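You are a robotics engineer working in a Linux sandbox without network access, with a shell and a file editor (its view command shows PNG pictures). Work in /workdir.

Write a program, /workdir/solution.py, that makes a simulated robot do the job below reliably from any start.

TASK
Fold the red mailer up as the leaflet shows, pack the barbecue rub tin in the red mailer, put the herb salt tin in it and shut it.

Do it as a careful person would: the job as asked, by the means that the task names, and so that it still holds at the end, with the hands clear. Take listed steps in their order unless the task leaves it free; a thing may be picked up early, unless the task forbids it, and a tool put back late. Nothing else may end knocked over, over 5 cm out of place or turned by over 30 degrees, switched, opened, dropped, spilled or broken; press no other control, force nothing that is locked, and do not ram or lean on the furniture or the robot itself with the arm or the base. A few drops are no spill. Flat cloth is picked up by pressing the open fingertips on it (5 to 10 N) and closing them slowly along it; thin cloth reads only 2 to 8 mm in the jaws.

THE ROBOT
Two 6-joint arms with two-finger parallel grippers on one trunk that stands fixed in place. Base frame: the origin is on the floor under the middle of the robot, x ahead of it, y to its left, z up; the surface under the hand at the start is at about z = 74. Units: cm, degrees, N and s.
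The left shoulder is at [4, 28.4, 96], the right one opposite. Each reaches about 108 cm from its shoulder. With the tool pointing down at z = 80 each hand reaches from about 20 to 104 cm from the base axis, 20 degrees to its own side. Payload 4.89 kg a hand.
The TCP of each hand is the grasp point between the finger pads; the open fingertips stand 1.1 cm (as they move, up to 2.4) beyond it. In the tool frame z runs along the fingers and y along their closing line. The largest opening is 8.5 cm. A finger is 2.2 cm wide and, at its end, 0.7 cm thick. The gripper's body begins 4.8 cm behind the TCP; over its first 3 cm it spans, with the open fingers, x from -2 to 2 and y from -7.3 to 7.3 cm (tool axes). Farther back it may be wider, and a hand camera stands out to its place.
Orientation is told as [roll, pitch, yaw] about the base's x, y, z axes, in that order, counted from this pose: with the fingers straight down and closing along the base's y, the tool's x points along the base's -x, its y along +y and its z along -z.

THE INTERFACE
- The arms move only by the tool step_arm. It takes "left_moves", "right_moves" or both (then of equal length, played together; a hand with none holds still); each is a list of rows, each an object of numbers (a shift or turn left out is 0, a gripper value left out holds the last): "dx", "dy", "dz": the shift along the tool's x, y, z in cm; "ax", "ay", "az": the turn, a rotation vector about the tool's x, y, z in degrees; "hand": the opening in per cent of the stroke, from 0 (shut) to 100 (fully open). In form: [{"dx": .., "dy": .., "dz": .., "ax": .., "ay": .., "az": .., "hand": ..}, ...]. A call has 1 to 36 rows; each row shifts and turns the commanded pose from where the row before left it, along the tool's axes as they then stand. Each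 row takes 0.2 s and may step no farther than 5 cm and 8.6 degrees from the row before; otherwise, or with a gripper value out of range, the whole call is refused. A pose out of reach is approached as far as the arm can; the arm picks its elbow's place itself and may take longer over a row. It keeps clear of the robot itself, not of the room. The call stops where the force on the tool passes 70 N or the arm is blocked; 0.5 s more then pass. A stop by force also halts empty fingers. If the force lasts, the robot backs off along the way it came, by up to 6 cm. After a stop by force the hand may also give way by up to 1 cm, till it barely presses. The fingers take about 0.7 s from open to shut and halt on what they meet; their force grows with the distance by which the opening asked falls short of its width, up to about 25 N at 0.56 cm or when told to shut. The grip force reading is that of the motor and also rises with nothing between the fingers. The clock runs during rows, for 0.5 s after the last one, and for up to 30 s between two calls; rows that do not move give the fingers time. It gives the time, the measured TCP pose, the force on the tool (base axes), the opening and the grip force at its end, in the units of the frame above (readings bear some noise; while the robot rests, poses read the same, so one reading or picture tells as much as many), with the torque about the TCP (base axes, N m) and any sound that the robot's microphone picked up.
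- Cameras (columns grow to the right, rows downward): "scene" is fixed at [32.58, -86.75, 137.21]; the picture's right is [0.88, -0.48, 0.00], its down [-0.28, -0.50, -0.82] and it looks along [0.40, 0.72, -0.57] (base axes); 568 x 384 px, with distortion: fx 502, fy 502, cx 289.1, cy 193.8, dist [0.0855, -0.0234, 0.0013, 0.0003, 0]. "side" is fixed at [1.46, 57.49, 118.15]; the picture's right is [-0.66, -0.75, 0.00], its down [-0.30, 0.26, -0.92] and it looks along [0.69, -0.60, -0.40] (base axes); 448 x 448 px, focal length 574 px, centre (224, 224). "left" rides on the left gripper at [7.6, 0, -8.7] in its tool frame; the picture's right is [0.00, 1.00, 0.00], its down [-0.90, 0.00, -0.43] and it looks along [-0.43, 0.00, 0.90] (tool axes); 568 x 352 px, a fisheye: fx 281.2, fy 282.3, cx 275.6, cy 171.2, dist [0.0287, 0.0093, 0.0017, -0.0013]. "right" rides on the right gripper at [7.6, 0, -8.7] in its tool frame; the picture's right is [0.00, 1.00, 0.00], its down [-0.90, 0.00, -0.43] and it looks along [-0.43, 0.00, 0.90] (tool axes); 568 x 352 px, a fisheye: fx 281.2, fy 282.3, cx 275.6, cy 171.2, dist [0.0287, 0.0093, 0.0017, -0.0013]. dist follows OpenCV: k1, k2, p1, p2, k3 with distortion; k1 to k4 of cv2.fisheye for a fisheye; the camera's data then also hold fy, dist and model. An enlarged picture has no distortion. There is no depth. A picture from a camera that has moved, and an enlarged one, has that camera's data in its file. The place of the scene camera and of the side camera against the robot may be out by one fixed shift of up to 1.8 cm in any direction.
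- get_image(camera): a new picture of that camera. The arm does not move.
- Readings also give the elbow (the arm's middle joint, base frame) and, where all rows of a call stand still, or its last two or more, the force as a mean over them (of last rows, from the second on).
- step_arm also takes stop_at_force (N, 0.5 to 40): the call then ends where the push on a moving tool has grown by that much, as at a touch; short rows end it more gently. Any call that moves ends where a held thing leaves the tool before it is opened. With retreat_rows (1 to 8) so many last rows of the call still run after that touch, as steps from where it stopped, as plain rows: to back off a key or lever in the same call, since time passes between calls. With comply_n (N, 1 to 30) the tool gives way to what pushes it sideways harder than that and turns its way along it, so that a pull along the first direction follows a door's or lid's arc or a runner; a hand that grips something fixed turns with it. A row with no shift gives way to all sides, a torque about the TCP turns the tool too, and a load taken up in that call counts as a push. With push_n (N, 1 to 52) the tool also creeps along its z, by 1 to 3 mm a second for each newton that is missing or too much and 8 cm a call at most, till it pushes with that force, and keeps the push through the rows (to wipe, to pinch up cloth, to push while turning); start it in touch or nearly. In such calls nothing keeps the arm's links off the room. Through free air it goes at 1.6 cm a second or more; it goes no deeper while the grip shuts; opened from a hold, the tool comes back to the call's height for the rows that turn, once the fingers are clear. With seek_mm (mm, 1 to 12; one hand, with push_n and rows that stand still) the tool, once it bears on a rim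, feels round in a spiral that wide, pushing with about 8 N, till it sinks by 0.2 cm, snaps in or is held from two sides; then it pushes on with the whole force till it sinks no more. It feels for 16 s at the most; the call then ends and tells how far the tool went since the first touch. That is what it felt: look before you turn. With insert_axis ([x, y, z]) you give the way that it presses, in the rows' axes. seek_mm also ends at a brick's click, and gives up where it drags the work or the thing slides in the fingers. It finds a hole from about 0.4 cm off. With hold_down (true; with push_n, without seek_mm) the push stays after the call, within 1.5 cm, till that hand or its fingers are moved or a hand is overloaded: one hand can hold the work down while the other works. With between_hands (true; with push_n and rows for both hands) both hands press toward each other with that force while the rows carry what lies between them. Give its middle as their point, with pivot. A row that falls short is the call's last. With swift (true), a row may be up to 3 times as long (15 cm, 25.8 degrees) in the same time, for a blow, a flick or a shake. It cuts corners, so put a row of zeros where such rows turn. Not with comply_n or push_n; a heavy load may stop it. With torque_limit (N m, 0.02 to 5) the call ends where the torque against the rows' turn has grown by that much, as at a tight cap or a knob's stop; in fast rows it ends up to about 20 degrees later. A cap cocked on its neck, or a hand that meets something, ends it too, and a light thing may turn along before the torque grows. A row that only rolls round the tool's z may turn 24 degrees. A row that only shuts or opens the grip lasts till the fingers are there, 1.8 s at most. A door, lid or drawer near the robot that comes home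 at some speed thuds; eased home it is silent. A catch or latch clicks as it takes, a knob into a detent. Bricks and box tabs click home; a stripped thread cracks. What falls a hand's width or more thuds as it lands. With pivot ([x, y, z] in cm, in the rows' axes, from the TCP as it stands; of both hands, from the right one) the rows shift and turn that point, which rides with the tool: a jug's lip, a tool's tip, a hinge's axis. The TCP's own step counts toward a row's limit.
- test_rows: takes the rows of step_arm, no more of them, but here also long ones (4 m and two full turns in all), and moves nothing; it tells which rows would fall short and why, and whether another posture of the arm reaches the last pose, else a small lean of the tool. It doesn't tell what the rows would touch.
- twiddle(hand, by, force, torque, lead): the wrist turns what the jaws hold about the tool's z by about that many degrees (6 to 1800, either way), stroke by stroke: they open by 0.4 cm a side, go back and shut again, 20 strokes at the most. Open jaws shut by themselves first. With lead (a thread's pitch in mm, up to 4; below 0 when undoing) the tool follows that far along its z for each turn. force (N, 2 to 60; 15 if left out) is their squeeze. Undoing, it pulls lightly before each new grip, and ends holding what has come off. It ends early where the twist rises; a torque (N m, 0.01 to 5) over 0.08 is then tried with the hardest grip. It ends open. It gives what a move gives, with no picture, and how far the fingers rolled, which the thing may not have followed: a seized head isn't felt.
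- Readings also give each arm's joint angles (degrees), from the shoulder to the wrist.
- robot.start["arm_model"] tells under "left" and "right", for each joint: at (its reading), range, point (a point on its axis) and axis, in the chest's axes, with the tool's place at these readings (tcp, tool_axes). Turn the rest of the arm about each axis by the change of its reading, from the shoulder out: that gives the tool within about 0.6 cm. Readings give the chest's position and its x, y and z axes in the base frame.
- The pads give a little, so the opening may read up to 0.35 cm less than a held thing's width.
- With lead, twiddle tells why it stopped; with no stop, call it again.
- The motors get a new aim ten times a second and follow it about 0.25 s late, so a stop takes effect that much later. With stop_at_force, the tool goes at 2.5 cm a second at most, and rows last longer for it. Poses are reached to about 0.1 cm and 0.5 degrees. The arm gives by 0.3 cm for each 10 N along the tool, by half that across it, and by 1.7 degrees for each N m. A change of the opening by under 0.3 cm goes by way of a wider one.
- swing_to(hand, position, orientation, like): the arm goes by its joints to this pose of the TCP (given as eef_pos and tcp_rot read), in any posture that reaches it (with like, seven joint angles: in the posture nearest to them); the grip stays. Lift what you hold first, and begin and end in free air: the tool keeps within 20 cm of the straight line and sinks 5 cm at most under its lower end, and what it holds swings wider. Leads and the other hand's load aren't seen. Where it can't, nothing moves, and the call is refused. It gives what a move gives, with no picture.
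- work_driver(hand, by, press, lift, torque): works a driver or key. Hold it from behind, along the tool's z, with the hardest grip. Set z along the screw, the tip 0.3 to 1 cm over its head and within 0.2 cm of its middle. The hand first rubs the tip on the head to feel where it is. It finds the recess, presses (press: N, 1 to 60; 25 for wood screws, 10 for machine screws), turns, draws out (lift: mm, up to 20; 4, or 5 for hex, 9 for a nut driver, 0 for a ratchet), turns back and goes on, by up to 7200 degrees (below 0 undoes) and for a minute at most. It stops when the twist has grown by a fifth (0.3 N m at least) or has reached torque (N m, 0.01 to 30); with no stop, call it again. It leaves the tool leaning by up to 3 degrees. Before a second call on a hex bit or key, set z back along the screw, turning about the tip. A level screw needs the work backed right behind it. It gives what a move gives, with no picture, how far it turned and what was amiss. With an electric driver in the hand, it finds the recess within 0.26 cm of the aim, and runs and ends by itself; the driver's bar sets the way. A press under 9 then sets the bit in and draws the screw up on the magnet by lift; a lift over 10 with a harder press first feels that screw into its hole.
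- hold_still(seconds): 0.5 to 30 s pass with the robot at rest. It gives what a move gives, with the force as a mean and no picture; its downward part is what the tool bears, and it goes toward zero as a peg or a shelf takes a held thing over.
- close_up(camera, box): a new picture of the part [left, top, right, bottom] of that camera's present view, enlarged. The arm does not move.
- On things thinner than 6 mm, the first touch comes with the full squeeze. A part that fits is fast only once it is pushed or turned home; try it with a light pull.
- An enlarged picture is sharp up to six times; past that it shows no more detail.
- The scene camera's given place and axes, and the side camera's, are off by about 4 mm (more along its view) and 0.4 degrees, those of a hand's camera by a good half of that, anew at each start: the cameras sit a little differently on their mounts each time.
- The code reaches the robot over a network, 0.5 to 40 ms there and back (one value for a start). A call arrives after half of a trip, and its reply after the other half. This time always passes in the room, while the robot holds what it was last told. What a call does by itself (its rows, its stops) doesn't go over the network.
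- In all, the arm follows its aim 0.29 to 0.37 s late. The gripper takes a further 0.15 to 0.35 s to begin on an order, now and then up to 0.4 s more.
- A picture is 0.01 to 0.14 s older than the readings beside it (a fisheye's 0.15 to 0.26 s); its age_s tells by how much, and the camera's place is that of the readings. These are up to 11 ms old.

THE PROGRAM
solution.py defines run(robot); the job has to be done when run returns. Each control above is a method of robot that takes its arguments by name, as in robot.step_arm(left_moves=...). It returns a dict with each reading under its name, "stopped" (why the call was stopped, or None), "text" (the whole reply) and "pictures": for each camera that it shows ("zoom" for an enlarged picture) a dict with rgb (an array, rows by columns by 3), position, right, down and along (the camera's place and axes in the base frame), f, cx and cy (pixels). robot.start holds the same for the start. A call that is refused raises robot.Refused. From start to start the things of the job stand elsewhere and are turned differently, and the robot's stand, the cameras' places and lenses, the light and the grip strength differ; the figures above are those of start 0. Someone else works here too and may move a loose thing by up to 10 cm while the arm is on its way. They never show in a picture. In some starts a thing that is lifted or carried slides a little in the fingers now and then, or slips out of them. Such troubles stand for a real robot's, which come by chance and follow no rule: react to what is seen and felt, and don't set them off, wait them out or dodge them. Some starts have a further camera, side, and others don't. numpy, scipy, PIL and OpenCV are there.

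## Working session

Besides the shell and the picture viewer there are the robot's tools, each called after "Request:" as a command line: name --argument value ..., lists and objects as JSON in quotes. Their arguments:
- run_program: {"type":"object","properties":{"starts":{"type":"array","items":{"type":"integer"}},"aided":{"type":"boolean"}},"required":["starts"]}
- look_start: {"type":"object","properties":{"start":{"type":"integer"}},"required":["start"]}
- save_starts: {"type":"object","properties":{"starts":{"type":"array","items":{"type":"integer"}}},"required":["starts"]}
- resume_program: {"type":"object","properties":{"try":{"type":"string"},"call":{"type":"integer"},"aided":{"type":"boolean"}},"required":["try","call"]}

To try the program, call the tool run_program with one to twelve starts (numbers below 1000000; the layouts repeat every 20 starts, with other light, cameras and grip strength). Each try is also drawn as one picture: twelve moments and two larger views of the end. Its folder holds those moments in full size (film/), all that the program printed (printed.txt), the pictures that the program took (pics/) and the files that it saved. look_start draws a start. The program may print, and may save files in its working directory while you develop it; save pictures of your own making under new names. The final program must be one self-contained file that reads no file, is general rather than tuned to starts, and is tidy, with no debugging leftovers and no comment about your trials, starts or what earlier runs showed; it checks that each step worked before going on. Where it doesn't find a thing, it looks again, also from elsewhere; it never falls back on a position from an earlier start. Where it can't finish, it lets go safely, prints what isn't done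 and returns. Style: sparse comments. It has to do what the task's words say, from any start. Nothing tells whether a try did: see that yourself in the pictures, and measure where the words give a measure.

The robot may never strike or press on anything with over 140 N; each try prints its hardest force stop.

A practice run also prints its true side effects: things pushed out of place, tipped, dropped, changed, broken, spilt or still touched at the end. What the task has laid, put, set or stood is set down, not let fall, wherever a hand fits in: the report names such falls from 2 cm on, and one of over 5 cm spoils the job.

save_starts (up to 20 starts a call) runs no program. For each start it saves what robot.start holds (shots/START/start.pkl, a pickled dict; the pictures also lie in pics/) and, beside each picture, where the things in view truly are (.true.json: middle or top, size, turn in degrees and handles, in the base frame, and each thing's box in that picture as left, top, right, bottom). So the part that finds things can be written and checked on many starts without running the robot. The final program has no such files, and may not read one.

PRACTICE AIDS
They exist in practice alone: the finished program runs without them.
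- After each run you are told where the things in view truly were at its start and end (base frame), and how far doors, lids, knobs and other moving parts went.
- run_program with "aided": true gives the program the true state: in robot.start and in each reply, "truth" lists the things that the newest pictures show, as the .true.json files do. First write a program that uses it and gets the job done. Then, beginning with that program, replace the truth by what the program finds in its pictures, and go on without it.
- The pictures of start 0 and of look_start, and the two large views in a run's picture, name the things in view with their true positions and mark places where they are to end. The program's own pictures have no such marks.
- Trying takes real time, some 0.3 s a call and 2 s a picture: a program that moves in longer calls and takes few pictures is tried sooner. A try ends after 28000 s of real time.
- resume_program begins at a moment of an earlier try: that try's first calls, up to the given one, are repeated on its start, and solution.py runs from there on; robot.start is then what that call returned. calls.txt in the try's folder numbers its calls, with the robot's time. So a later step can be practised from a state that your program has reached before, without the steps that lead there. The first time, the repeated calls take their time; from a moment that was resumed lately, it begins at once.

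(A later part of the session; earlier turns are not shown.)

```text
truly, parts that move: red mailer tuck flap turns from 90 (shut) to 0 (open) degrees: -0 at the start, -25.3 to 111.1 on the way, 89.6 at the end; red mailer lid turns from 90 (shut) to 0 (open) degrees: -0 at the start, -47.4 to 90 on the way, 90 at the end; red mailer left inner wall turns from 90 (shut) to 0 (open) degrees: 0 at the start, 0 to 109.1 on the way, 91 at the end; red mailer left wall top turns from 90 (shut) to 0 (open) degrees: 0 at the start, 0 to 99.4 on the way, 88.4 at the end; red mailer left lid wing turns from 90 (shut) to 0 (open) degrees: 0 at the start, 0 to 146.6 on the way, 89 at the end; red mailer right lid wing turns from 90 (shut) to 0 (open) degrees: 0 at the start, -0.2 to 148.4 on the way, 89 at the end; red mailer left outer wall turns from 90 (shut) to 0 (open) degrees: -0 at the start, -0.1 to 90.4 on the way, 89.6 at the end; red mailer left back ear turns from 90 (shut) to 0 (open) degrees: 0 at the start, -17.7 to 150.8 on the way, 89.5 at the end
Both tins are packed and the mailer is shut.

start 46022: the program ran to its end; ended at 667 s after 330 calls; force stops 0; side effects: none; picture: runs/059_start46022/film.png
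truly, at the start (base frame, cm): red mailer middle [51.5, 11.4, 74.1], turned -160.0 degrees; barbecue rub tin middle [57.7, 32.1, 74.9], turned -6.0 degrees; red mailer inside top [51.6, 11.0, 74.3], turned -160.0 degrees; herb salt tin middle [57.9, -33.4, 74.9], turned 23.0 degrees; mailer leaflet middle [81.1, -39.5, 87.3], turned -91.0 degrees; red mailer tuck flap middle [60.3, -12.8, 74.1], turned to -0.0 degrees (shut 90.0, open 0.0); red mailer lid middle [57.4, -5.0, 74.1], turned to -0.0 degrees (shut 90.0, open 0.0); red mailer left lid wing middle [68.3, -1.1, 74.1], turned to 0.0 degrees (shut 90.0, open 0.0); red mailer left front ear middle [60.2, 23.8, 74.1], turned to -0.0 degrees (shut 90.0, open 0.0); red mailer front wall middle [48.5, 19.6, 74.1], turned to 0.0 degrees (shut 90.0, open 0.0); red mailer right lid wing middle [46.6, -9.0, 74.1], turned to 0.0 degrees (shut 90.0, open 0.0); red mailer left outer wall middle [64.1, 16.0, 74.1], turned to -0.0 degrees (shut 90.0, open 0.0); red mailer left wall top middle [67.4, 17.2, 74.1], turned to 0.0 degrees (shut 90.0, open 0.0); red mailer left inner wall middle [70.6, 18.4, 74.1], turned to 0.0 degrees (shut 90.0, open 0.0); red mailer back wall middle [54.5, 3.1, 74.1], turned to -0.0 degrees (shut 90.0, open 0.0); red mailer left back ear middle [66.2, 7.5, 74.1], turned to 0.0 degrees (shut 90.0, open 0.0)
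truly, at the end (base frame, cm): red mailer middle [53.3, 0.7, 74.1], turned -93.0 degrees; barbecue rub tin middle [53.7, 6.0, 75.2], turned -4.0 degrees; red mailer inside top [53.7, 0.6, 74.3], turned -93.0 degrees; herb salt tin middle [53.6, -2.0, 75.2], turned -3.0 degrees; red mailer left wall top middle [53.9, 10.7, 80.5], turned to 82.6 degrees (shut 90.0, open 0.0); red mailer right wall top middle [52.7, -9.3, 80.5], turned to 84.4 degrees (shut 90.0, open 0.0); red mailer left outer wall middle [53.9, 11.0, 77.3], turned to 89.6 degrees (shut 90.0, open 0.0); red mailer left lid wing middle [53.9, 9.9, 78.1], turned to 89.0 degrees (shut 90.0, open 0.0); red mailer left back ear middle [57.0, 10.5, 77.1], turned to 89.5 degrees (shut 90.0, open 0.0); red mailer left inner wall middle [53.9, 10.3, 77.4], turned to 96.7 degrees (shut 90.0, open 0.0); red mailer left front ear middle [50.7, 10.8, 77.2], turned to 89.5 degrees (shut 90.0, open 0.0); red mailer right back ear middle [55.8, -9.5, 77.1], turned to 89.5 degrees (shut 90.0, open 0.0); red mailer right outer wall middle [52.7, -9.7, 77.3], turned to 89.6 degrees (shut 90.0, open 0.0); red mailer right lid wing middle [52.8, -8.6, 78.1], turned to 89.0 degrees (shut 90.0, open 0.0); red mailer right inner wall middle [52.7, -9.0, 77.4], turned to 94.9 degrees (shut 90.0, open 0.0); red mailer right front ear middle [49.5, -9.1, 77.2], turned to 89.5 degrees (shut 90.0, open 0.0)
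truly, parts that move: red mailer tuck flap turns from 90 (shut) to 0 (open) degrees: -0 at the start, -26.9 to 107.9 on the way, 90.2 at the end; red mailer lid turns from 90 (shut) to 0 (open) degrees: -0 at the start, -47.1 to 89.4 on the way, 89.4 at the end; red mailer left lid wing turns from 90 (shut) to 0 (open) degrees: 0 at the start, 0 to 146.9 on the way, 89 at the end; red mailer left front ear turns from 90 (shut) to 0 (open) degrees: -0 at the start, -49.9 to 152 on the way, 89.5 at the end; red mailer front wall turns from 90 (shut) to 0 (open) degrees: 0 at the start, 0 to 152.4 on the way, 88.8 at the end; red mailer right lid wing turns from 90 (shut) to 0 (open) degrees: 0 at the start, -0.1 to 147.6 on the way, 89 at the end; red mailer left outer wall turns from 90 (shut) to 0 (open) degrees: -0 at the start, -0.1 to 90.4 on the way, 89.6 at the end; red mailer left wall top turns from 90 (shut) to 0 (open) degrees: 0 at the start, 0 to 99.4 on the way, 82.6 at the end
Both tins are packed and the mailer is shut.
```

```bash
cd /workdir && md5sum solution.py dev/final_c.py; ls runs/059_start39011 runs/059_start39011/film; head -12 runs/059_start39011/calls.txt | cut -c1-220; for d in runs/059_*; do echo "== $d"; cat $d/printed.txt; grep -n -i "stop\|left the tool\|blocked\|thud" $d/calls.txt | grep -v "stop_at_force" | cut -c1-200 | head; done
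```

```text
7673d79bc89c9fad0e967867934a160d  solution.py
7673d79bc89c9fad0e967867934a160d  dev/final_c.py
runs/059_start39011:
calls.txt
film
film.png
pics
printed.txt
solution.py

runs/059_start39011/film:
00_0s.png
01_24s.png
02_67s.png
03_91s.png
04_116s.png
05_163s.png
06_210s.png
07_307s.png
08_382s.png
09_472s.png
10_651s.png
11_689s.png
1 2.5 s step_arm
2 2.5 s get_image
3 2.6 s get_image
4 3.4 s get_image
5 3.4 s get_image
6 5.9 s step_arm
7 5.9 s get_image
8 6.0 s get_image
9 12.2 s step_arm
10 12.2 s get_image
11 13.7 s step_arm
12 13.7 s get_image
== runs/059_start35002
Both tins are packed and the mailer is shut.
== runs/059_start36001
Both tins are packed and the mailer is shut.
== runs/059_start37003
Both tins are packed and the mailer is shut.
== runs/059_start38008
Both tins are packed and the mailer is shut.
== runs/059_start39011
Both tins are packed and the mailer is shut.
== runs/059_start40013
Both tins are packed and the mailer is shut.
== runs/059_start41014
Both tins are packed and the mailer is shut.
== runs/059_start42017
Both tins are packed and the mailer is shut.
== runs/059_start43019
Both tins are packed and the mailer is shut.
== runs/059_start44000
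Both tins are packed and the mailer is shut.
== runs/059_start45006
Both tins are packed and the mailer is shut.
== runs/059_start46022
Both tins are packed and the mailer is shut.
```

View /workdir/runs/059_start39011/film.png

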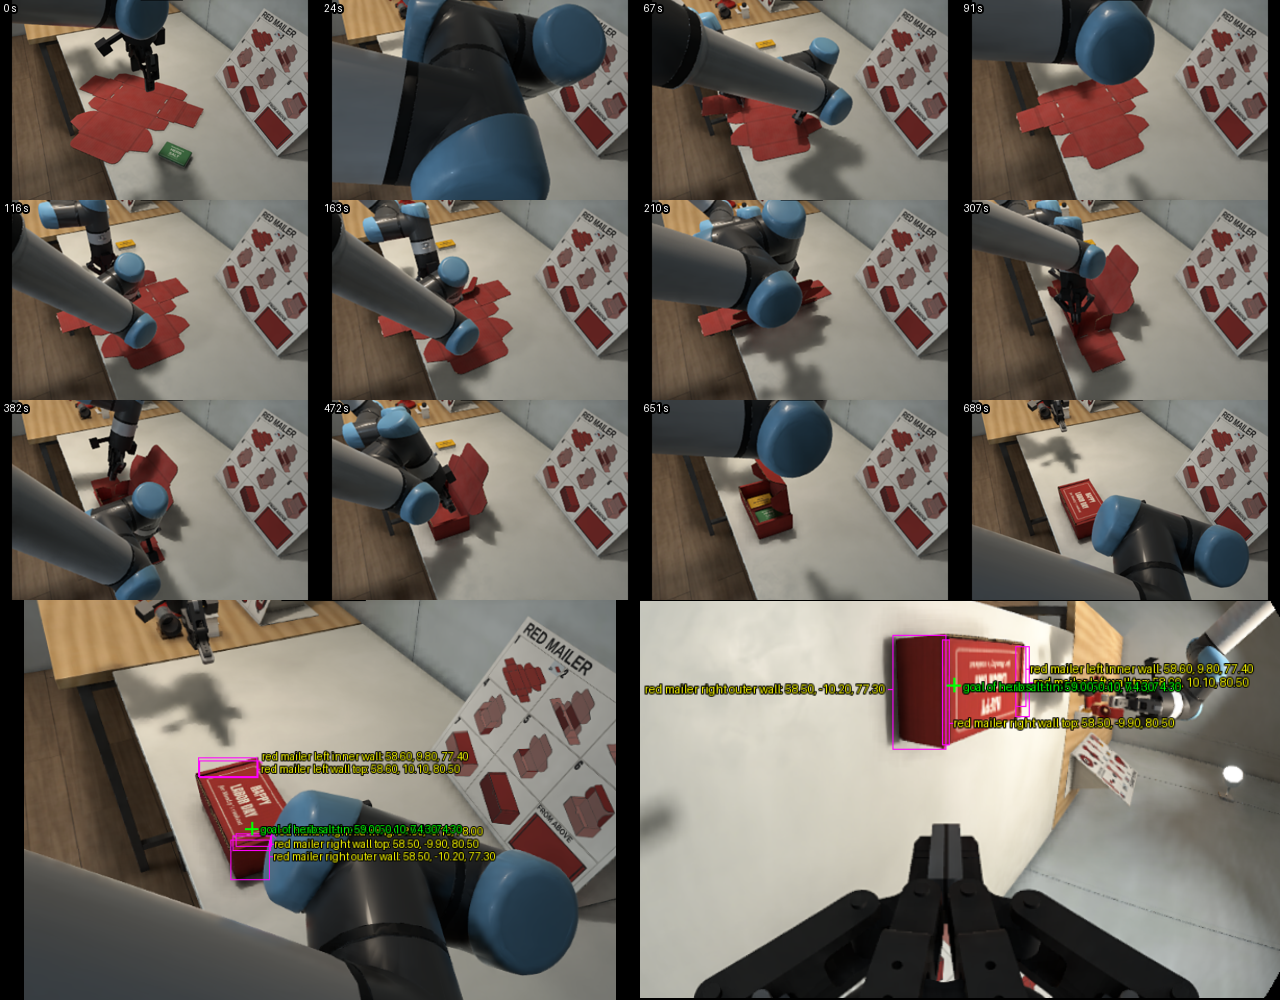

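```bash
cd /workdir && cat dev/seq.py; echo ----; cat dev/pics.py; echo ----; ls runs/059_start39011/pics | head -8; ls runs/059_start39011/pics | wc -l; python3 - <<'E'
import glob
from PIL import Image, ImageDraw
ds=sorted(glob.glob('runs/059_*'))
W,H=426,264
sheet=Image.new('RGB',(W*3,H*4))
for i,d in enumerate(ds):
    ps=sorted(glob.glob(d+'/pics/*.png'), key=lambda p:int(p.split('/')[-1].split('_')[0]))
    im=Image.open(ps[-1]).convert('RGB').crop((130,0,430,186)).resize((W,H),Image.LANCZOS)
    ImageDraw.Draw(im).text((4,4),d[-5:]+' '+ps[-1].split('/')[-1],fill=(0,0,255))
    sheet.paste(im,(W*(i%3),H*(i//3)))
sheet.save('/tmp/ends.png')
E
```

```text
import sys,re
for d in sys.argv[1:]:
    s=''.join({'step_arm':'s','get_image':'I'}.get(l.split()[3],'H') for l in open(d+'/calls.txt'))
    for a,b in (('sIsIsssssssIsII','park '),('sIssssIIsIssssII','drag drag '),('sIssssssHssssssHssssII','ears '),('sIsssssssssssssssssssssssII','side '),('sIsIssssIssssssssIsII','pack1 '),('sIsIssssIssssIsII','pack2 '),('sIssssssHssssssII','wing '),('sIsssHssssII','tuck '),('sIssssssHsHsII','shut '),('sIsssssHsHsII','shut '),('sIssssssssIssHssII','front '),('sIssssssssIsIssssssHsssssssHsssII','back '),('sIssssssII','turn '),('sIssssII','drag '),('sIIIIsII','')):
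        s=s.replace(a,' '+b.upper().replace('I','i').replace('H','h'))
    print(d[5:], re.sub(' +',' ',s))
----
import sys, glob
from PIL import Image, ImageDraw
d=sys.argv[1]; ns=[int(a) for a in sys.argv[2:]]
W,H=426,264
im=Image.new('RGB',(4*W,((len(ns)+3)//4)*H))
for i,n in enumerate(ns):
    f=(glob.glob(f'runs/{d}/pics/{n:03d}_*.png') or glob.glob(f'runs/{d}/v{n:03d}.png'))[0]
    p=Image.open(f).resize((W,H)); ImageDraw.Draw(p).text((4,4),f.split("/")[-1],fill=(0,0,255)); im.paste(p,(i%4*W,i//4*H))
im.save('/tmp/chk.png')
----
000_left.json
000_left.png
000_right.json
000_right.png
000_scene.json
000_scene.png
000_side.json
000_side.png
166
```

View /tmp/ends.png

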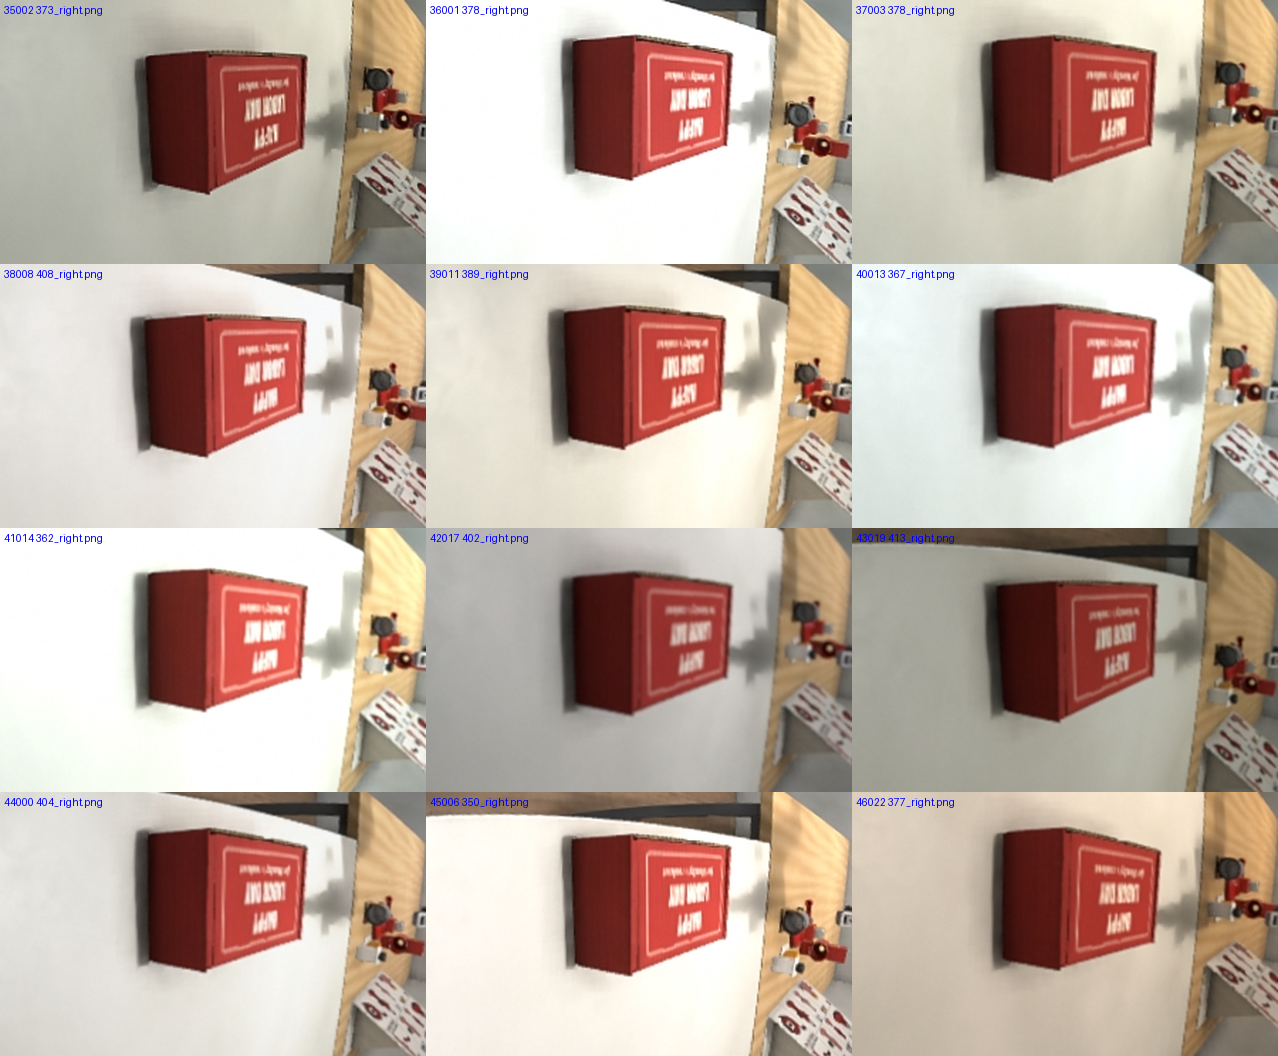

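```bash
cd /workdir && python3 - <<'E'
import glob,re
for d in sorted(glob.glob('runs/059_*')):
    s=''.join({'step_arm':'s','get_image':'I'}.get(l.split()[3],'H') for l in open(d+'/calls.txt'))
    parts=re.findall(r'.*?II+(?!I)|.+$',s)
    n=0;out=[]
    for p in parts:
        n+=len(p)
        out.append(re.sub(r's{2,}',lambda m:str(len(m.group())),p).replace('s','1').replace('I','.')+f'@{n}')
    print(d[-5:],' '.join(out));print()
E
```

```text
35002 1....@5 1..@8 1.1.7.1..@23 1.1.7.1..@38 1.4..@46 1.4..@54 1.8.2H2..@72 1.8.5.1.6H7H3..@111 1.6..@121 1.6H6H4..@143 1.6H6H4..@165 1.23..@192 1.23..@219 1.1.4.4.1..@236 1.1.5.1..@249 1.1.4.4.1..@266 1.6H6..@283 1.6H6..@300 1.3H4..@312 1.6H1H1..@326

36001 1....@5 1..@8 1.1.7.1..@23 1.1.7.1..@38 1.4..@46 1.8.2H2..@64 1.8.1.6H7H3..@97 1.6..@107 1.6H6H4..@129 1.6H6H4..@151 1.27..@182 1.23..@209 1.1.4.4.1..@226 1.1.5.1..@239 1.1.7..@252 1..@255 1.1.4.4.1..@272 1.6H6..@289 1.6H6..@306 1.3H4..@318 1.5H1H1..@331

37003 1....@5 1..@8 1.1.7.1..@23 1.1.1.1.7.1..@42 1.4..@50 1.8.2H2..@68 1.8.1.6H7H3..@101 1.6..@111 1.6H6H4..@133 1.6H6H4..@155 1.23..@182 1.23..@209 1.1.7..@222 1..@225 1.1.4.4.1..@242 1.1.5.1..@255 1.1.4.4.1..@272 1.6H6..@289 1.6H6..@306 1.3H4..@318 1.5H1H1..@331

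38008 1....@5 1..@8 1.1.7.1..@23 1.1.7.1..@38 1.4..@46 1.4..@54 1.4..@62 1.4..@70 1.4..@78 1.4..@86 1.4..@94 1.8.2H2..@112 1.8.1.6H7H3..@145 1.6..@155 1.6H6H4..@177 1.6H6H4..@199 1.23..@226 1.23..@253 1.1.4.4.1..@270 1.1.5.1..@283 1.1.4.4.1..@300 1.6H6..@317 1.6H6..@334 1.3H4..@346 1.7H1H1..@361

39011 1....@5 1..@8 1.1.7.1..@23 1.1.7.1..@38 1.4..@46 1.4..@54 1.8.5.7..@80 1.5H2..@92 1.8.1.6H7H3..@125 1.6..@135 1.6H6H4..@157 1.6H6H4..@179 1.23..@206 1.23..@233 1.1.4.4.1..@250 1.1.5.1..@263 1.1.4.4.1..@280 1.6H6..@297 1.6H6..@314 1.3H4..@326 1.6H1H1..@340

40013 1....@5 1..@8 1.1.7.1..@23 1.1.7.1..@38 1.4..@46 1.4..@54 1.8.2H2..@72 1.8.1.6H7H3..@105 1.6..@115 1.6H6H4..@137 1.6H6H4..@159 1.23..@186 1.23..@213 1.1.4.4.1..@230 1.1.5.1..@243 1.1.4.4.1..@260 1.6H6..@277 1.6H6..@294 1.3H4..@306 1.6H1H1..@320

41014 1....@5 1..@8 1.1.7.1..@23 1.4..@31 1.4..@39 1.4..@47 1.8.2H2..@65 1.8.1.6H7H3..@98 1.6..@108 1.6H6H4..@130 1.6H6H4..@152 1.23..@179 1.24..@207 1.1.4.4.1..@224 1.1.5.1..@237 1.1.4.4.1..@254 1.6H6..@271 1.6H6..@288 1.3H4..@300 1.7H1H1..@315

42017 1....@5 1..@8 1.1.1.1.7.1..@27 1.1.7.1..@42 1.4..@50 1.4..@58 1.4..@66 1.4..@74 1.8.2H2..@92 1.8.5.1.6H7H3..@131 1.6..@141 1.6H6H4..@163 1.6H6H4..@185 1.23..@212 1.23..@239 1.1.4.4.1..@256 1.1.5.1..@269 1.1.4.4.1..@286 1.6H6..@303 1.6..@313 1.6H6..@330 1.3H4..@342 1.6H1H1..@356

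43019 1....@5 1..@8 1.1.7.1..@23 1.1.7.1..@38 1.4..@46 1.4..@54 1.8.2H2..@72 1.8.5.1.6H7H3..@111 1.6..@121 1.6H6H4..@143 1.6H6H4..@165 1.23..@192 1.23..@219 1.1.4.4..@234 1..@237 1.6..@247 1.1.4.4.1..@264 1.1.5.1..@277 1.1.4.4.1..@294 1.6..@304 1.6H6..@321 1.6H6..@338 1.3H4..@350 1.6H1H1..@364

44000 1....@5 1..@8 1.1.7.1..@23 1.1.7.1..@38 1.4..@46 1.4..@54 1.4..@62 1.8.5.2H2..@86 1.8.5.1.6H7H3..@125 1.6..@135 1.6H6H4..@157 1.6H6H4..@179 1.23..@206 1.23..@233 1.1.4.4.1..@250 1.1.5.1..@263 1.1.7..@276 1..@279 1.1.4.4.1..@296 1.6H6..@313 1.6H6..@330 1.3H4..@342 1.5H1H1..@355

45006 1....@5 1..@8 1.1.7.1..@23 1.4..@31 1.4..@39 1.8.2H2..@57 1.8.1.6H7H3..@90 1.6..@100 1.6H6H4..@122 1.6H6H4..@144 1.23..@171 1.23..@198 1.1.4.4.1..@215 1.1.5.1..@228 1.1.4.4.1..@245 1.6H6..@262 1.6H6..@279 1.3H4..@291 1.5H1H1..@304

46022 1....@5 1..@8 1.1.7.1..@23 1.1.7.1..@38 1.4..@46 1.4..@54 1.8.2H2..@72 1.6..@82 1.8.1.6H7H3..@115 1.6..@125 1.6H6H4..@147 1.6H6H4..@169 1.23..@196 1.23..@223 1.1.4.4.1..@240 1.1.5.1..@253 1.1.4.4.1..@270 1.6H6..@287 1.6H6..@304 1.3H4..@316 1.6H1H1..@330
```

```bash
cd /workdir && python3 - <<'E'
import glob
from PIL import Image, ImageDraw
want={'36001':(243,251,252,254,255,257),'37003':(213,221,222,224,225,227),'43019':(223,228,233,234,236,237),'44000':(267,275,276,278,279,281),'39011':(65,71,79,80,82,92)}
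W,H=320,198
sheet=Image.new('RGB',(W*6,H*5))
for r,(st,calls) in enumerate(want.items()):
    d='runs/059_start'+st
    gi=[int(l.split()[0]) for l in open(d+'/calls.txt') if 'get_image' in l]
    ps=[p for p in sorted(glob.glob(d+'/pics/*.png'), key=lambda p:int(p.split('/')[-1].split('_')[0])) if not p.split('/')[-1].startswith('000')]
    print(st,len(gi),len(ps))
    m=dict(zip(gi,ps))
    for c,k in enumerate(calls):
        k=min(gi,key=lambda g:abs(g-k))
        im=Image.open(m[k]).convert('RGB').resize((W,H),Image.LANCZOS)
        ImageDraw.Draw(im).text((4,4),f'{st} call {k} '+m[k].split('/')[-1],fill=(0,0,255))
        sheet.paste(im,(W*c,H*r))
sheet.save('/tmp/retry.png')
E
sed -n 54,93p runs/059_start39011/calls.txt | tr '\n' ';'; echo; sed -n 219,238p runs/059_start43019/calls.txt | tr '\n' ';'; echo; sed -n 239,256p runs/059_start36001/calls.txt | tr '\n' ';'; echo;  sed -n 209,226p runs/059_start37003/calls.txt | tr '\n' ';'; echo; sed -n 263,280p runs/059_start44000/calls.txt | tr '\n' ';'
```

```text
36001 78 78
37003 80 80
43019 89 89
44000 86 86
39011 79 79
54 91.1 s get_image;55 96.7 s step_arm;56 96.7 s get_image;57 97.6 s step_arm;58 98.8 s step_arm;59 100.2 s step_arm;60 101.5 s step_arm;61 102.6 s step_arm;62 104.1 s step_arm;63 106.9 s step_arm;64 109.4 s step_arm;65 109.4 s get_image;66 111.1 s step_arm;67 112.1 s step_arm;68 113.6 s step_arm;69 115.7 s step_arm;70 117.3 s step_arm;71 117.3 s get_image;72 119.4 s step_arm;73 122.2 s step_arm;74 128.3 s step_arm;75 129.5 s step_arm;76 130.9 s step_arm;77 132.1 s step_arm;78 137.6 s step_arm;79 137.6 s get_image;80 137.7 s get_image;81 144.8 s step_arm;82 144.8 s get_image;83 145.8 s step_arm;84 147.0 s step_arm;85 148.4 s step_arm;86 150.6 s step_arm;87 154.8 s step_arm;88 163.3 s hold_still;89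 164.7 s step_arm;90 169.8 s step_arm;91 169.8 s get_image;92 169.8 s get_image;93 175.9 s step_arm;
219 446.2 s get_image;220 450.6 s step_arm;221 450.6 s get_image;222 452.2 s step_arm;223 452.2 s get_image;224 453.1 s step_arm;225 454.7 s step_arm;226 456.8 s step_arm;227 460.6 s step_arm;228 460.6 s get_image;229 463.3 s step_arm;230 465.1 s step_arm;231 466.4 s step_arm;232 469.6 s step_arm;233 469.6 s get_image;234 469.7 s get_image;235 472.3 s step_arm;236 472.3 s get_image;237 472.4 s get_image;238 477.2 s step_arm;
239 480.4 s get_image;240 484.2 s step_arm;241 484.2 s get_image;242 485.8 s step_arm;243 485.9 s get_image;244 486.9 s step_arm;245 488.5 s step_arm;246 490.6 s step_arm;247 494.5 s step_arm;248 496.2 s step_arm;249 497.3 s step_arm;250 500.4 s step_arm;251 500.5 s get_image;252 500.6 s get_image;253 503.2 s step_arm;254 503.2 s get_image;255 503.3 s get_image;256 506.5 s step_arm;
209 425.1 s get_image;210 429.1 s step_arm;211 429.1 s get_image;212 430.6 s step_arm;213 430.6 s get_image;214 431.6 s step_arm;215 433.2 s step_arm;216 435.3 s step_arm;217 438.2 s step_arm;218 439.8 s step_arm;219 440.8 s step_arm;220 443.8 s step_arm;221 443.8 s get_image;222 443.9 s get_image;223 446.5 s step_arm;224 446.5 s get_image;225 446.6 s get_image;226 449.9 s step_arm;
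263 531.6 s get_image;264 535.1 s step_arm;265 535.1 s get_image;266 536.7 s step_arm;267 536.7 s get_image;268 537.7 s step_arm;269 539.3 s step_arm;270 541.4 s step_arm;271 543.6 s step_arm;272 545.5 s step_arm;273 546.5 s step_arm;274 549.2 s step_arm;275 549.2 s get_image;276 549.3 s get_image;277 551.9 s step_arm;278 552.0 s get_image;279 552.1 s get_image;280 555.6 s step_arm;
```

View /tmp/retry.png

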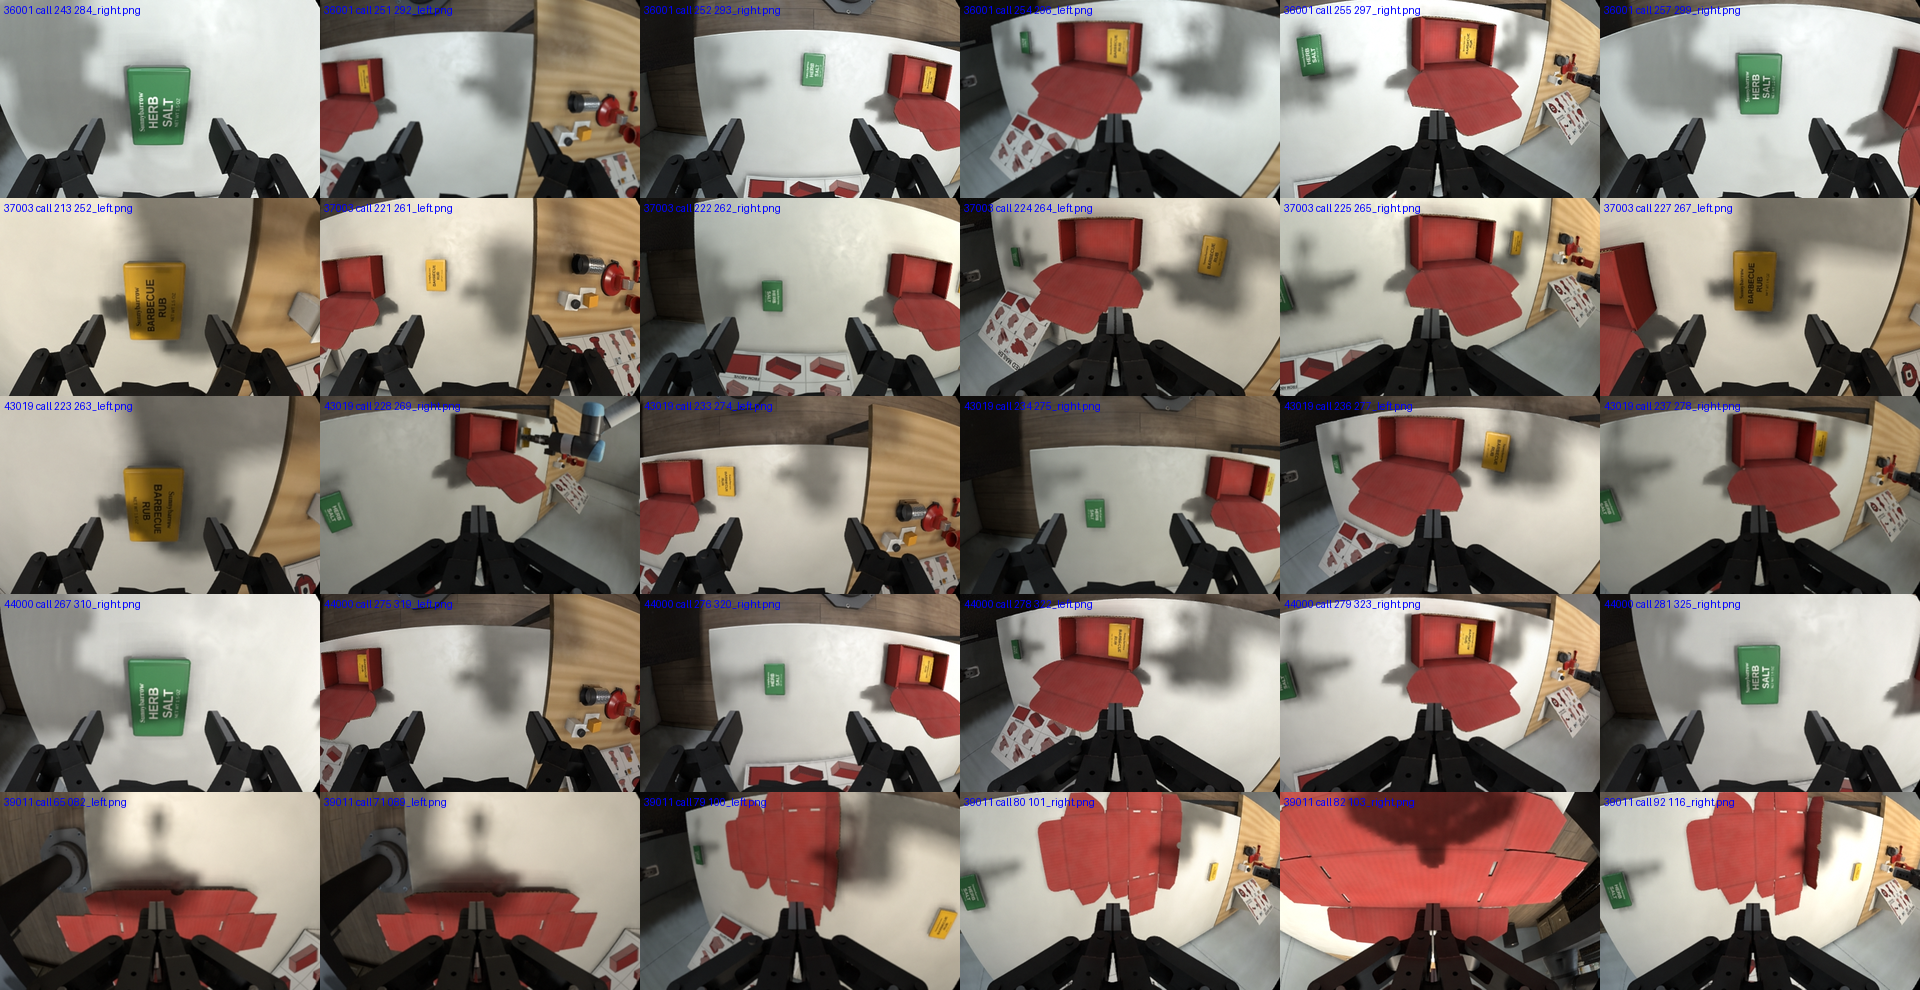

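```bash
cd /workdir && cat > solution.py <<'E'
def run(robot):
    print(robot.start['text'][:1500])
E
```

```text
(no output)
```

Request:
resume_program --try "059_start39011" --call 73

```text
start 39011: the program ran to its end; ended at 122 s after 0 calls; force stops 1, the hardest at 70 N; side effects: gift is still touched; gift front is still touched; picture: runs/060_start39011/film.png
truly, at the start (base frame, cm): red mailer middle [65.9, 5.5, 74.1], turned 129.0 degrees; barbecue rub tin middle [78.7, 39.2, 74.9], turned -121.0 degrees; red mailer inside top [65.6, 5.2, 74.3], turned 129.0 degrees; herb salt tin middle [65.9, -23.6, 74.9], turned -55.0 degrees; red mailer left lid wing middle [59.5, -14.5, 74.1], turned to 0.0 degrees (shut 90.0, open 0.0); red mailer left back ear middle [67.0, -9.7, 74.1], turned to 0.0 degrees (shut 90.0, open 0.0); red mailer lid middle [52.3, -5.5, 74.1], turned to -0.0 degrees (shut 90.0, open 0.0); red mailer tuck flap middle [45.9, -10.6, 74.1], turned to -0.0 degrees (shut 90.0, open 0.0); red mailer back wall middle [59.1, -0.1, 74.1], turned to -0.0 degrees (shut 90.0, open 0.0); red mailer left outer wall middle [74.4, -5.1, 74.1], turned to -0.0 degrees (shut 90.0, open 0.0); red mailer left wall top middle [76.6, -7.8, 74.1], turned to 0.0 degrees (shut 90.0, open 0.0); red mailer left inner wall middle [78.7, -10.5, 74.1], turned to 0.0 degrees (shut 90.0, open 0.0); red mailer right front ear middle [64.9, 20.6, 74.1], turned to -0.0 degrees (shut 90.0, open 0.0); red mailer right wall top middle [55.3, 18.7, 74.1], turned to 0.0 degrees (shut 90.0, open 0.0); red mailer right inner wall middle [53.2, 21.4, 74.1], turned to 0.0 degrees (shut 90.0, open 0.0); red mailer right outer wall middle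 [57.5, 16.0, 74.1], turned to -0.0 degrees (shut 90.0, open 0.0)
truly, at the end (base frame, cm): red mailer middle [61.3, 4.3, 74.2], turned -178.0 degrees; barbecue rub tin middle [74.5, 44.1, 74.9], turned -180.0 degrees; red mailer inside top [61.3, 3.9, 74.3], turned -178.0 degrees; herb salt tin middle [66.0, -44.0, 74.9], turned -1.0 degrees; red mailer front wall middle [61.1, 10.4, 77.3], turned to 81.2 degrees (shut 90.0, open 0.0); red mailer back wall middle [61.5, -4.5, 74.1], turned to 0.1 degrees (shut 90.0, open 0.0); red mailer right front ear middle [48.6, 10.1, 77.2], turned to 0.0 degrees (shut 90.0, open 0.0); red mailer right outer wall middle [47.8, 4.0, 74.2], turned to -0.0 degrees (shut 90.0, open 0.0); red mailer right back ear middle [49.0, -4.7, 74.2], turned to 0.3 degrees (shut 90.0, open 0.0); red mailer right wall top middle [44.3, 3.9, 74.2], turned to -0.0 degrees (shut 90.0, open 0.0); red mailer lid middle [61.7, -13.1, 74.1], turned to -0.0 degrees (shut 90.0, open 0.0); red mailer left front ear middle [73.6, 10.7, 77.2], turned to 0.0 degrees (shut 90.0, open 0.0); red mailer left back ear middle [74.0, -4.0, 74.2], turned to 0.1 degrees (shut 90.0, open 0.0); red mailer left outer wall middle [74.8, 4.7, 74.2], turned to -0.0 degrees (shut 90.0, open 0.0); red mailer right lid wing middle [50.2, -13.5, 74.2], turned to 0.3 degrees (shut 90.0, open 0.0); red mailer right inner wall middle [40.9, 3.8, 74.2], turned to -0.0 degrees (shut 90.0, open 0.0)
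truly, parts that move: red mailer left lid wing turns from 90 (shut) to 0 (open) degrees: 0 at the start, 0 to 0.3 on the way, 0.3 at the end; red mailer left back ear turns from 90 (shut) to 0 (open) degrees: 0 at the start, 0 to 0.1 on the way, 0.1 at the end; red mailer lid turns from 90 (shut) to 0 (open) degrees: -0 at the start, -0 to -0 on the way, -0 at the end; red mailer tuck flap turns from 90 (shut) to 0 (open) degrees: -0 at the start, -0 to 0.2 on the way, 0.2 at the end; red mailer back wall turns from 90 (shut) to 0 (open) degrees: -0 at the start, -0 to 0.1 on the way, 0.1 at the end; red mailer left outer wall turns from 90 (shut) to 0 (open) degrees: -0 at the start, -0 to -0 on the way, -0 at the end; red mailer left wall top turns from 90 (shut) to 0 (open) degrees: 0 at the start, 0 to 0 on the way, 0 at the end; red mailer left inner wall turns from 90 (shut) to 0 (open) degrees: 0 at the start, 0 to 0 on the way, 0 at the end
t: 122.2
left_eef_pos: [57.8, 13.22, 80.55]
left_tcp_rot: [0.1, -40.1, -88.2]
left_wrist_force: [-0.2, 2.0, -1.2]
left_wrist_torque: [-0.06, 0.0, -0.02]
left_grip_width: 0.0
left_gripper_force: 27.1
left_joint angles: [-0.2, 30.3, 0.0, 119.4, 151.1, 49.9, -87.9]
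left_elbow: [27.31, 41.29, 132.78]
right_eef_pos: [57.96, 1.74, 76.92]
right_tcp_rot: [-0.4, -29.8, 92.0]
right_wrist_force: [-0.4, -0.5, 2.1]
right_wrist_torque: [-0.09, -0.01, -0.01]
right_grip_width: 0.0
right_gripper_force: 27.3
right_joint angles: [18.6, 40.2, 0.0, 105.1, 155.0, 61.7, -70.9]
right_elbow: [31.85, -32.7, 128.69]
left joints allow a turn about the tool's z of: [80.0, -260.0]
chest position: [-0.01, 0.02, 96.01]
chest axes: [[1.0, -0.0001, 0.0], [0.0001, 1.0, -0.0001], [0.0, 0.0001, 1.0]]
stops so far: 1, the hardest at 70 N
stopped in row 12 (right hand): the force on the tool passed its limit at 70 N (the readings are from after the stop); the commanded pose is now the measured one
```

Request:
resume_program --try "059_start43019" --call 229

```text
start 43019: the program ran to its end; ended at 464 s after 0 calls; force stops 0; side effects: gift rub is still touched; picture: runs/061_start43019/film.png
truly, at the start (base frame, cm): red mailer middle [76.3, -1.4, 74.1], turned 168.0 degrees; barbecue rub tin middle [80.9, 21.3, 74.9], turned 43.0 degrees; red mailer inside top [76.2, -1.8, 74.3], turned 168.0 degrees; herb salt tin middle [69.8, -41.1, 74.9], turned 72.0 degrees; red mailer right front ear middle [65.9, 9.7, 74.1], turned to -0.0 degrees (shut 90.0, open 0.0); red mailer right wall top middle [59.7, 2.2, 74.1], turned to 0.0 degrees (shut 90.0, open 0.0); red mailer right inner wall middle [56.3, 2.9, 74.1], turned to 0.0 degrees (shut 90.0, open 0.0); red mailer right outer wall middle [63.1, 1.5, 74.1], turned to -0.0 degrees (shut 90.0, open 0.0); red mailer front wall middle [78.1, 7.2, 74.1], turned to 0.0 degrees (shut 90.0, open 0.0); red mailer tuck flap middle [70.9, -26.5, 74.1], turned to -0.0 degrees (shut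 90.0, open 0.0); red mailer right back ear middle [62.3, -7.2, 74.1], turned to 0.0 degrees (shut 90.0, open 0.0); red mailer lid middle [72.6, -18.4, 74.1], turned to -0.0 degrees (shut 90.0, open 0.0); red mailer right lid wing middle [61.4, -16.1, 74.1], turned to 0.0 degrees (shut 90.0, open 0.0); red mailer back wall middle [74.5, -10.0, 74.1], turned to -0.0 degrees (shut 90.0, open 0.0); red mailer left lid wing middle [83.9, -20.9, 74.1], turned to 0.0 degrees (shut 90.0, open 0.0); red mailer left front ear middle [90.3, 4.5, 74.1], turned to -0.0 degrees (shut 90.0, open 0.0)
truly, at the end (base frame, cm): red mailer middle [66.2, -7.5, 79.6], turned -156.0 degrees; barbecue rub tin middle [60.4, 1.8, 77.2], turned -3.0 degrees; red mailer inside top [66.3, -7.7, 79.2], turned -156.0 degrees; herb salt tin middle [70.5, -43.8, 74.9], turned 0.0 degrees; red mailer front wall middle [65.0, -4.9, 87.9], turned to 0.9 degrees (shut 90.0, open 0.0); red mailer back wall middle [68.2, -12.0, 74.6], turned to 78.6 degrees (shut 90.0, open 0.0); red mailer right front ear middle [53.6, -10.0, 87.8], turned to 0.1 degrees (shut 90.0, open 0.0); red mailer right outer wall middle [53.8, -12.9, 79.5], turned to 0.1 degrees (shut 90.0, open 0.0); red mailer left front ear middle [76.5, 0.1, 87.8], turned to 0.1 degrees (shut 90.0, open 0.0); red mailer left outer wall middle [78.5, -2.0, 79.6], turned to 0.0 degrees (shut 90.0, open 0.0); red mailer right wall top middle [50.6, -14.3, 79.6], turned to -0.1 degrees (shut 90.0, open 0.0); red mailer right back ear middle [56.7, -16.9, 74.5], turned to -1.1 degrees (shut 90.0, open 0.0); red mailer left wall top middle [81.7, -0.6, 79.6], turned to -0.0 degrees (shut 90.0, open 0.0); red mailer left back ear middle [79.5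, -6.8, 74.5], turned to -1.2 degrees (shut 90.0, open 0.0); red mailer right inner wall middle [47.5, -15.7, 79.6], turned to -0.1 degrees (shut 90.0, open 0.0); red mailer left inner wall middle [84.8, 0.8, 79.6], turned to -0.0 degrees (shut 90.0, open 0.0)
truly, parts that move: red mailer right front ear turns from 90 (shut) to 0 (open) degrees: -0 at the start, -0 to 0.1 on the way, 0.1 at the end; red mailer right wall top turns from 90 (shut) to 0 (open) degrees: 0 at the start, -0.1 to 0 on the way, -0.1 at the end; red mailer right inner wall turns from 90 (shut) to 0 (open) degrees: 0 at the start, -0.1 to 0 on the way, -0.1 at the end; red mailer right outer wall turns from 90 (shut) to 0 (open) degrees: -0 at the start, -0 to 0.2 on the way, 0.1 at the end; red mailer front wall turns from 90 (shut) to 0 (open) degrees: 0 at the start, 0 to 2.3 on the way, 0.9 at the end; red mailer tuck flap turns from 90 (shut) to 0 (open) degrees: -0 at the start, -17.9 to 36.8 on the way, 2.4 at the end; red mailer right back ear turns from 90 (shut) to 0 (open) degrees: 0 at the start, -18 to 0.2 on the way, -1.1 at the end; red mailer lid turns from 90 (shut) to 0 (open) degrees: -0 at the start, -52.7 to 5.9 on the way, -11.3 at the end
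t: 464.0
left_eef_pos: [60.94, 1.72, 79.26]
left_tcp_rot: [0.0, -0.7, -3.1]
left_wrist_force: [-0.2, 0.4, -1.1]
left_wrist_torque: [0.02, -0.02, 0.04]
left_grip_width: 5.39
left_gripper_force: 42.0
left_joint angles: [25.0, 39.2, 0.0, 91.6, 131.4, 90.3, 21.9]
left_elbow: [30.09, 30.04, 128.62]
right_eef_pos: [64.08, -29.89, 104.18]
right_tcp_rot: [42.2, -0.2, -0.1]
right_wrist_force: [-0.1, 0.0, -0.5]
right_wrist_torque: [0.0, -0.01, 0.0]
right_grip_width: 0.03
right_gripper_force: 34.3
right_joint angles: [-17.4, 13.4, 0.0, 95.5, 94.0, 50.1, -22.8]
right_elbow: [15.55, -44.48, 137.25]
left joints allow a turn about the tool's z of: [190.0, -150.0]
chest position: [-0.0, 0.01, 96.01]
chest axes: [[1.0, 0.0, 0.0], [0.0, 1.0, 0.0], [0.0, 0.0, 1.0]]
```

```bash
cd /workdir && cp dev/final_c.py solution.py && md5sum solution.py
```

```text
7673d79bc89c9fad0e967867934a160d  solution.py
```

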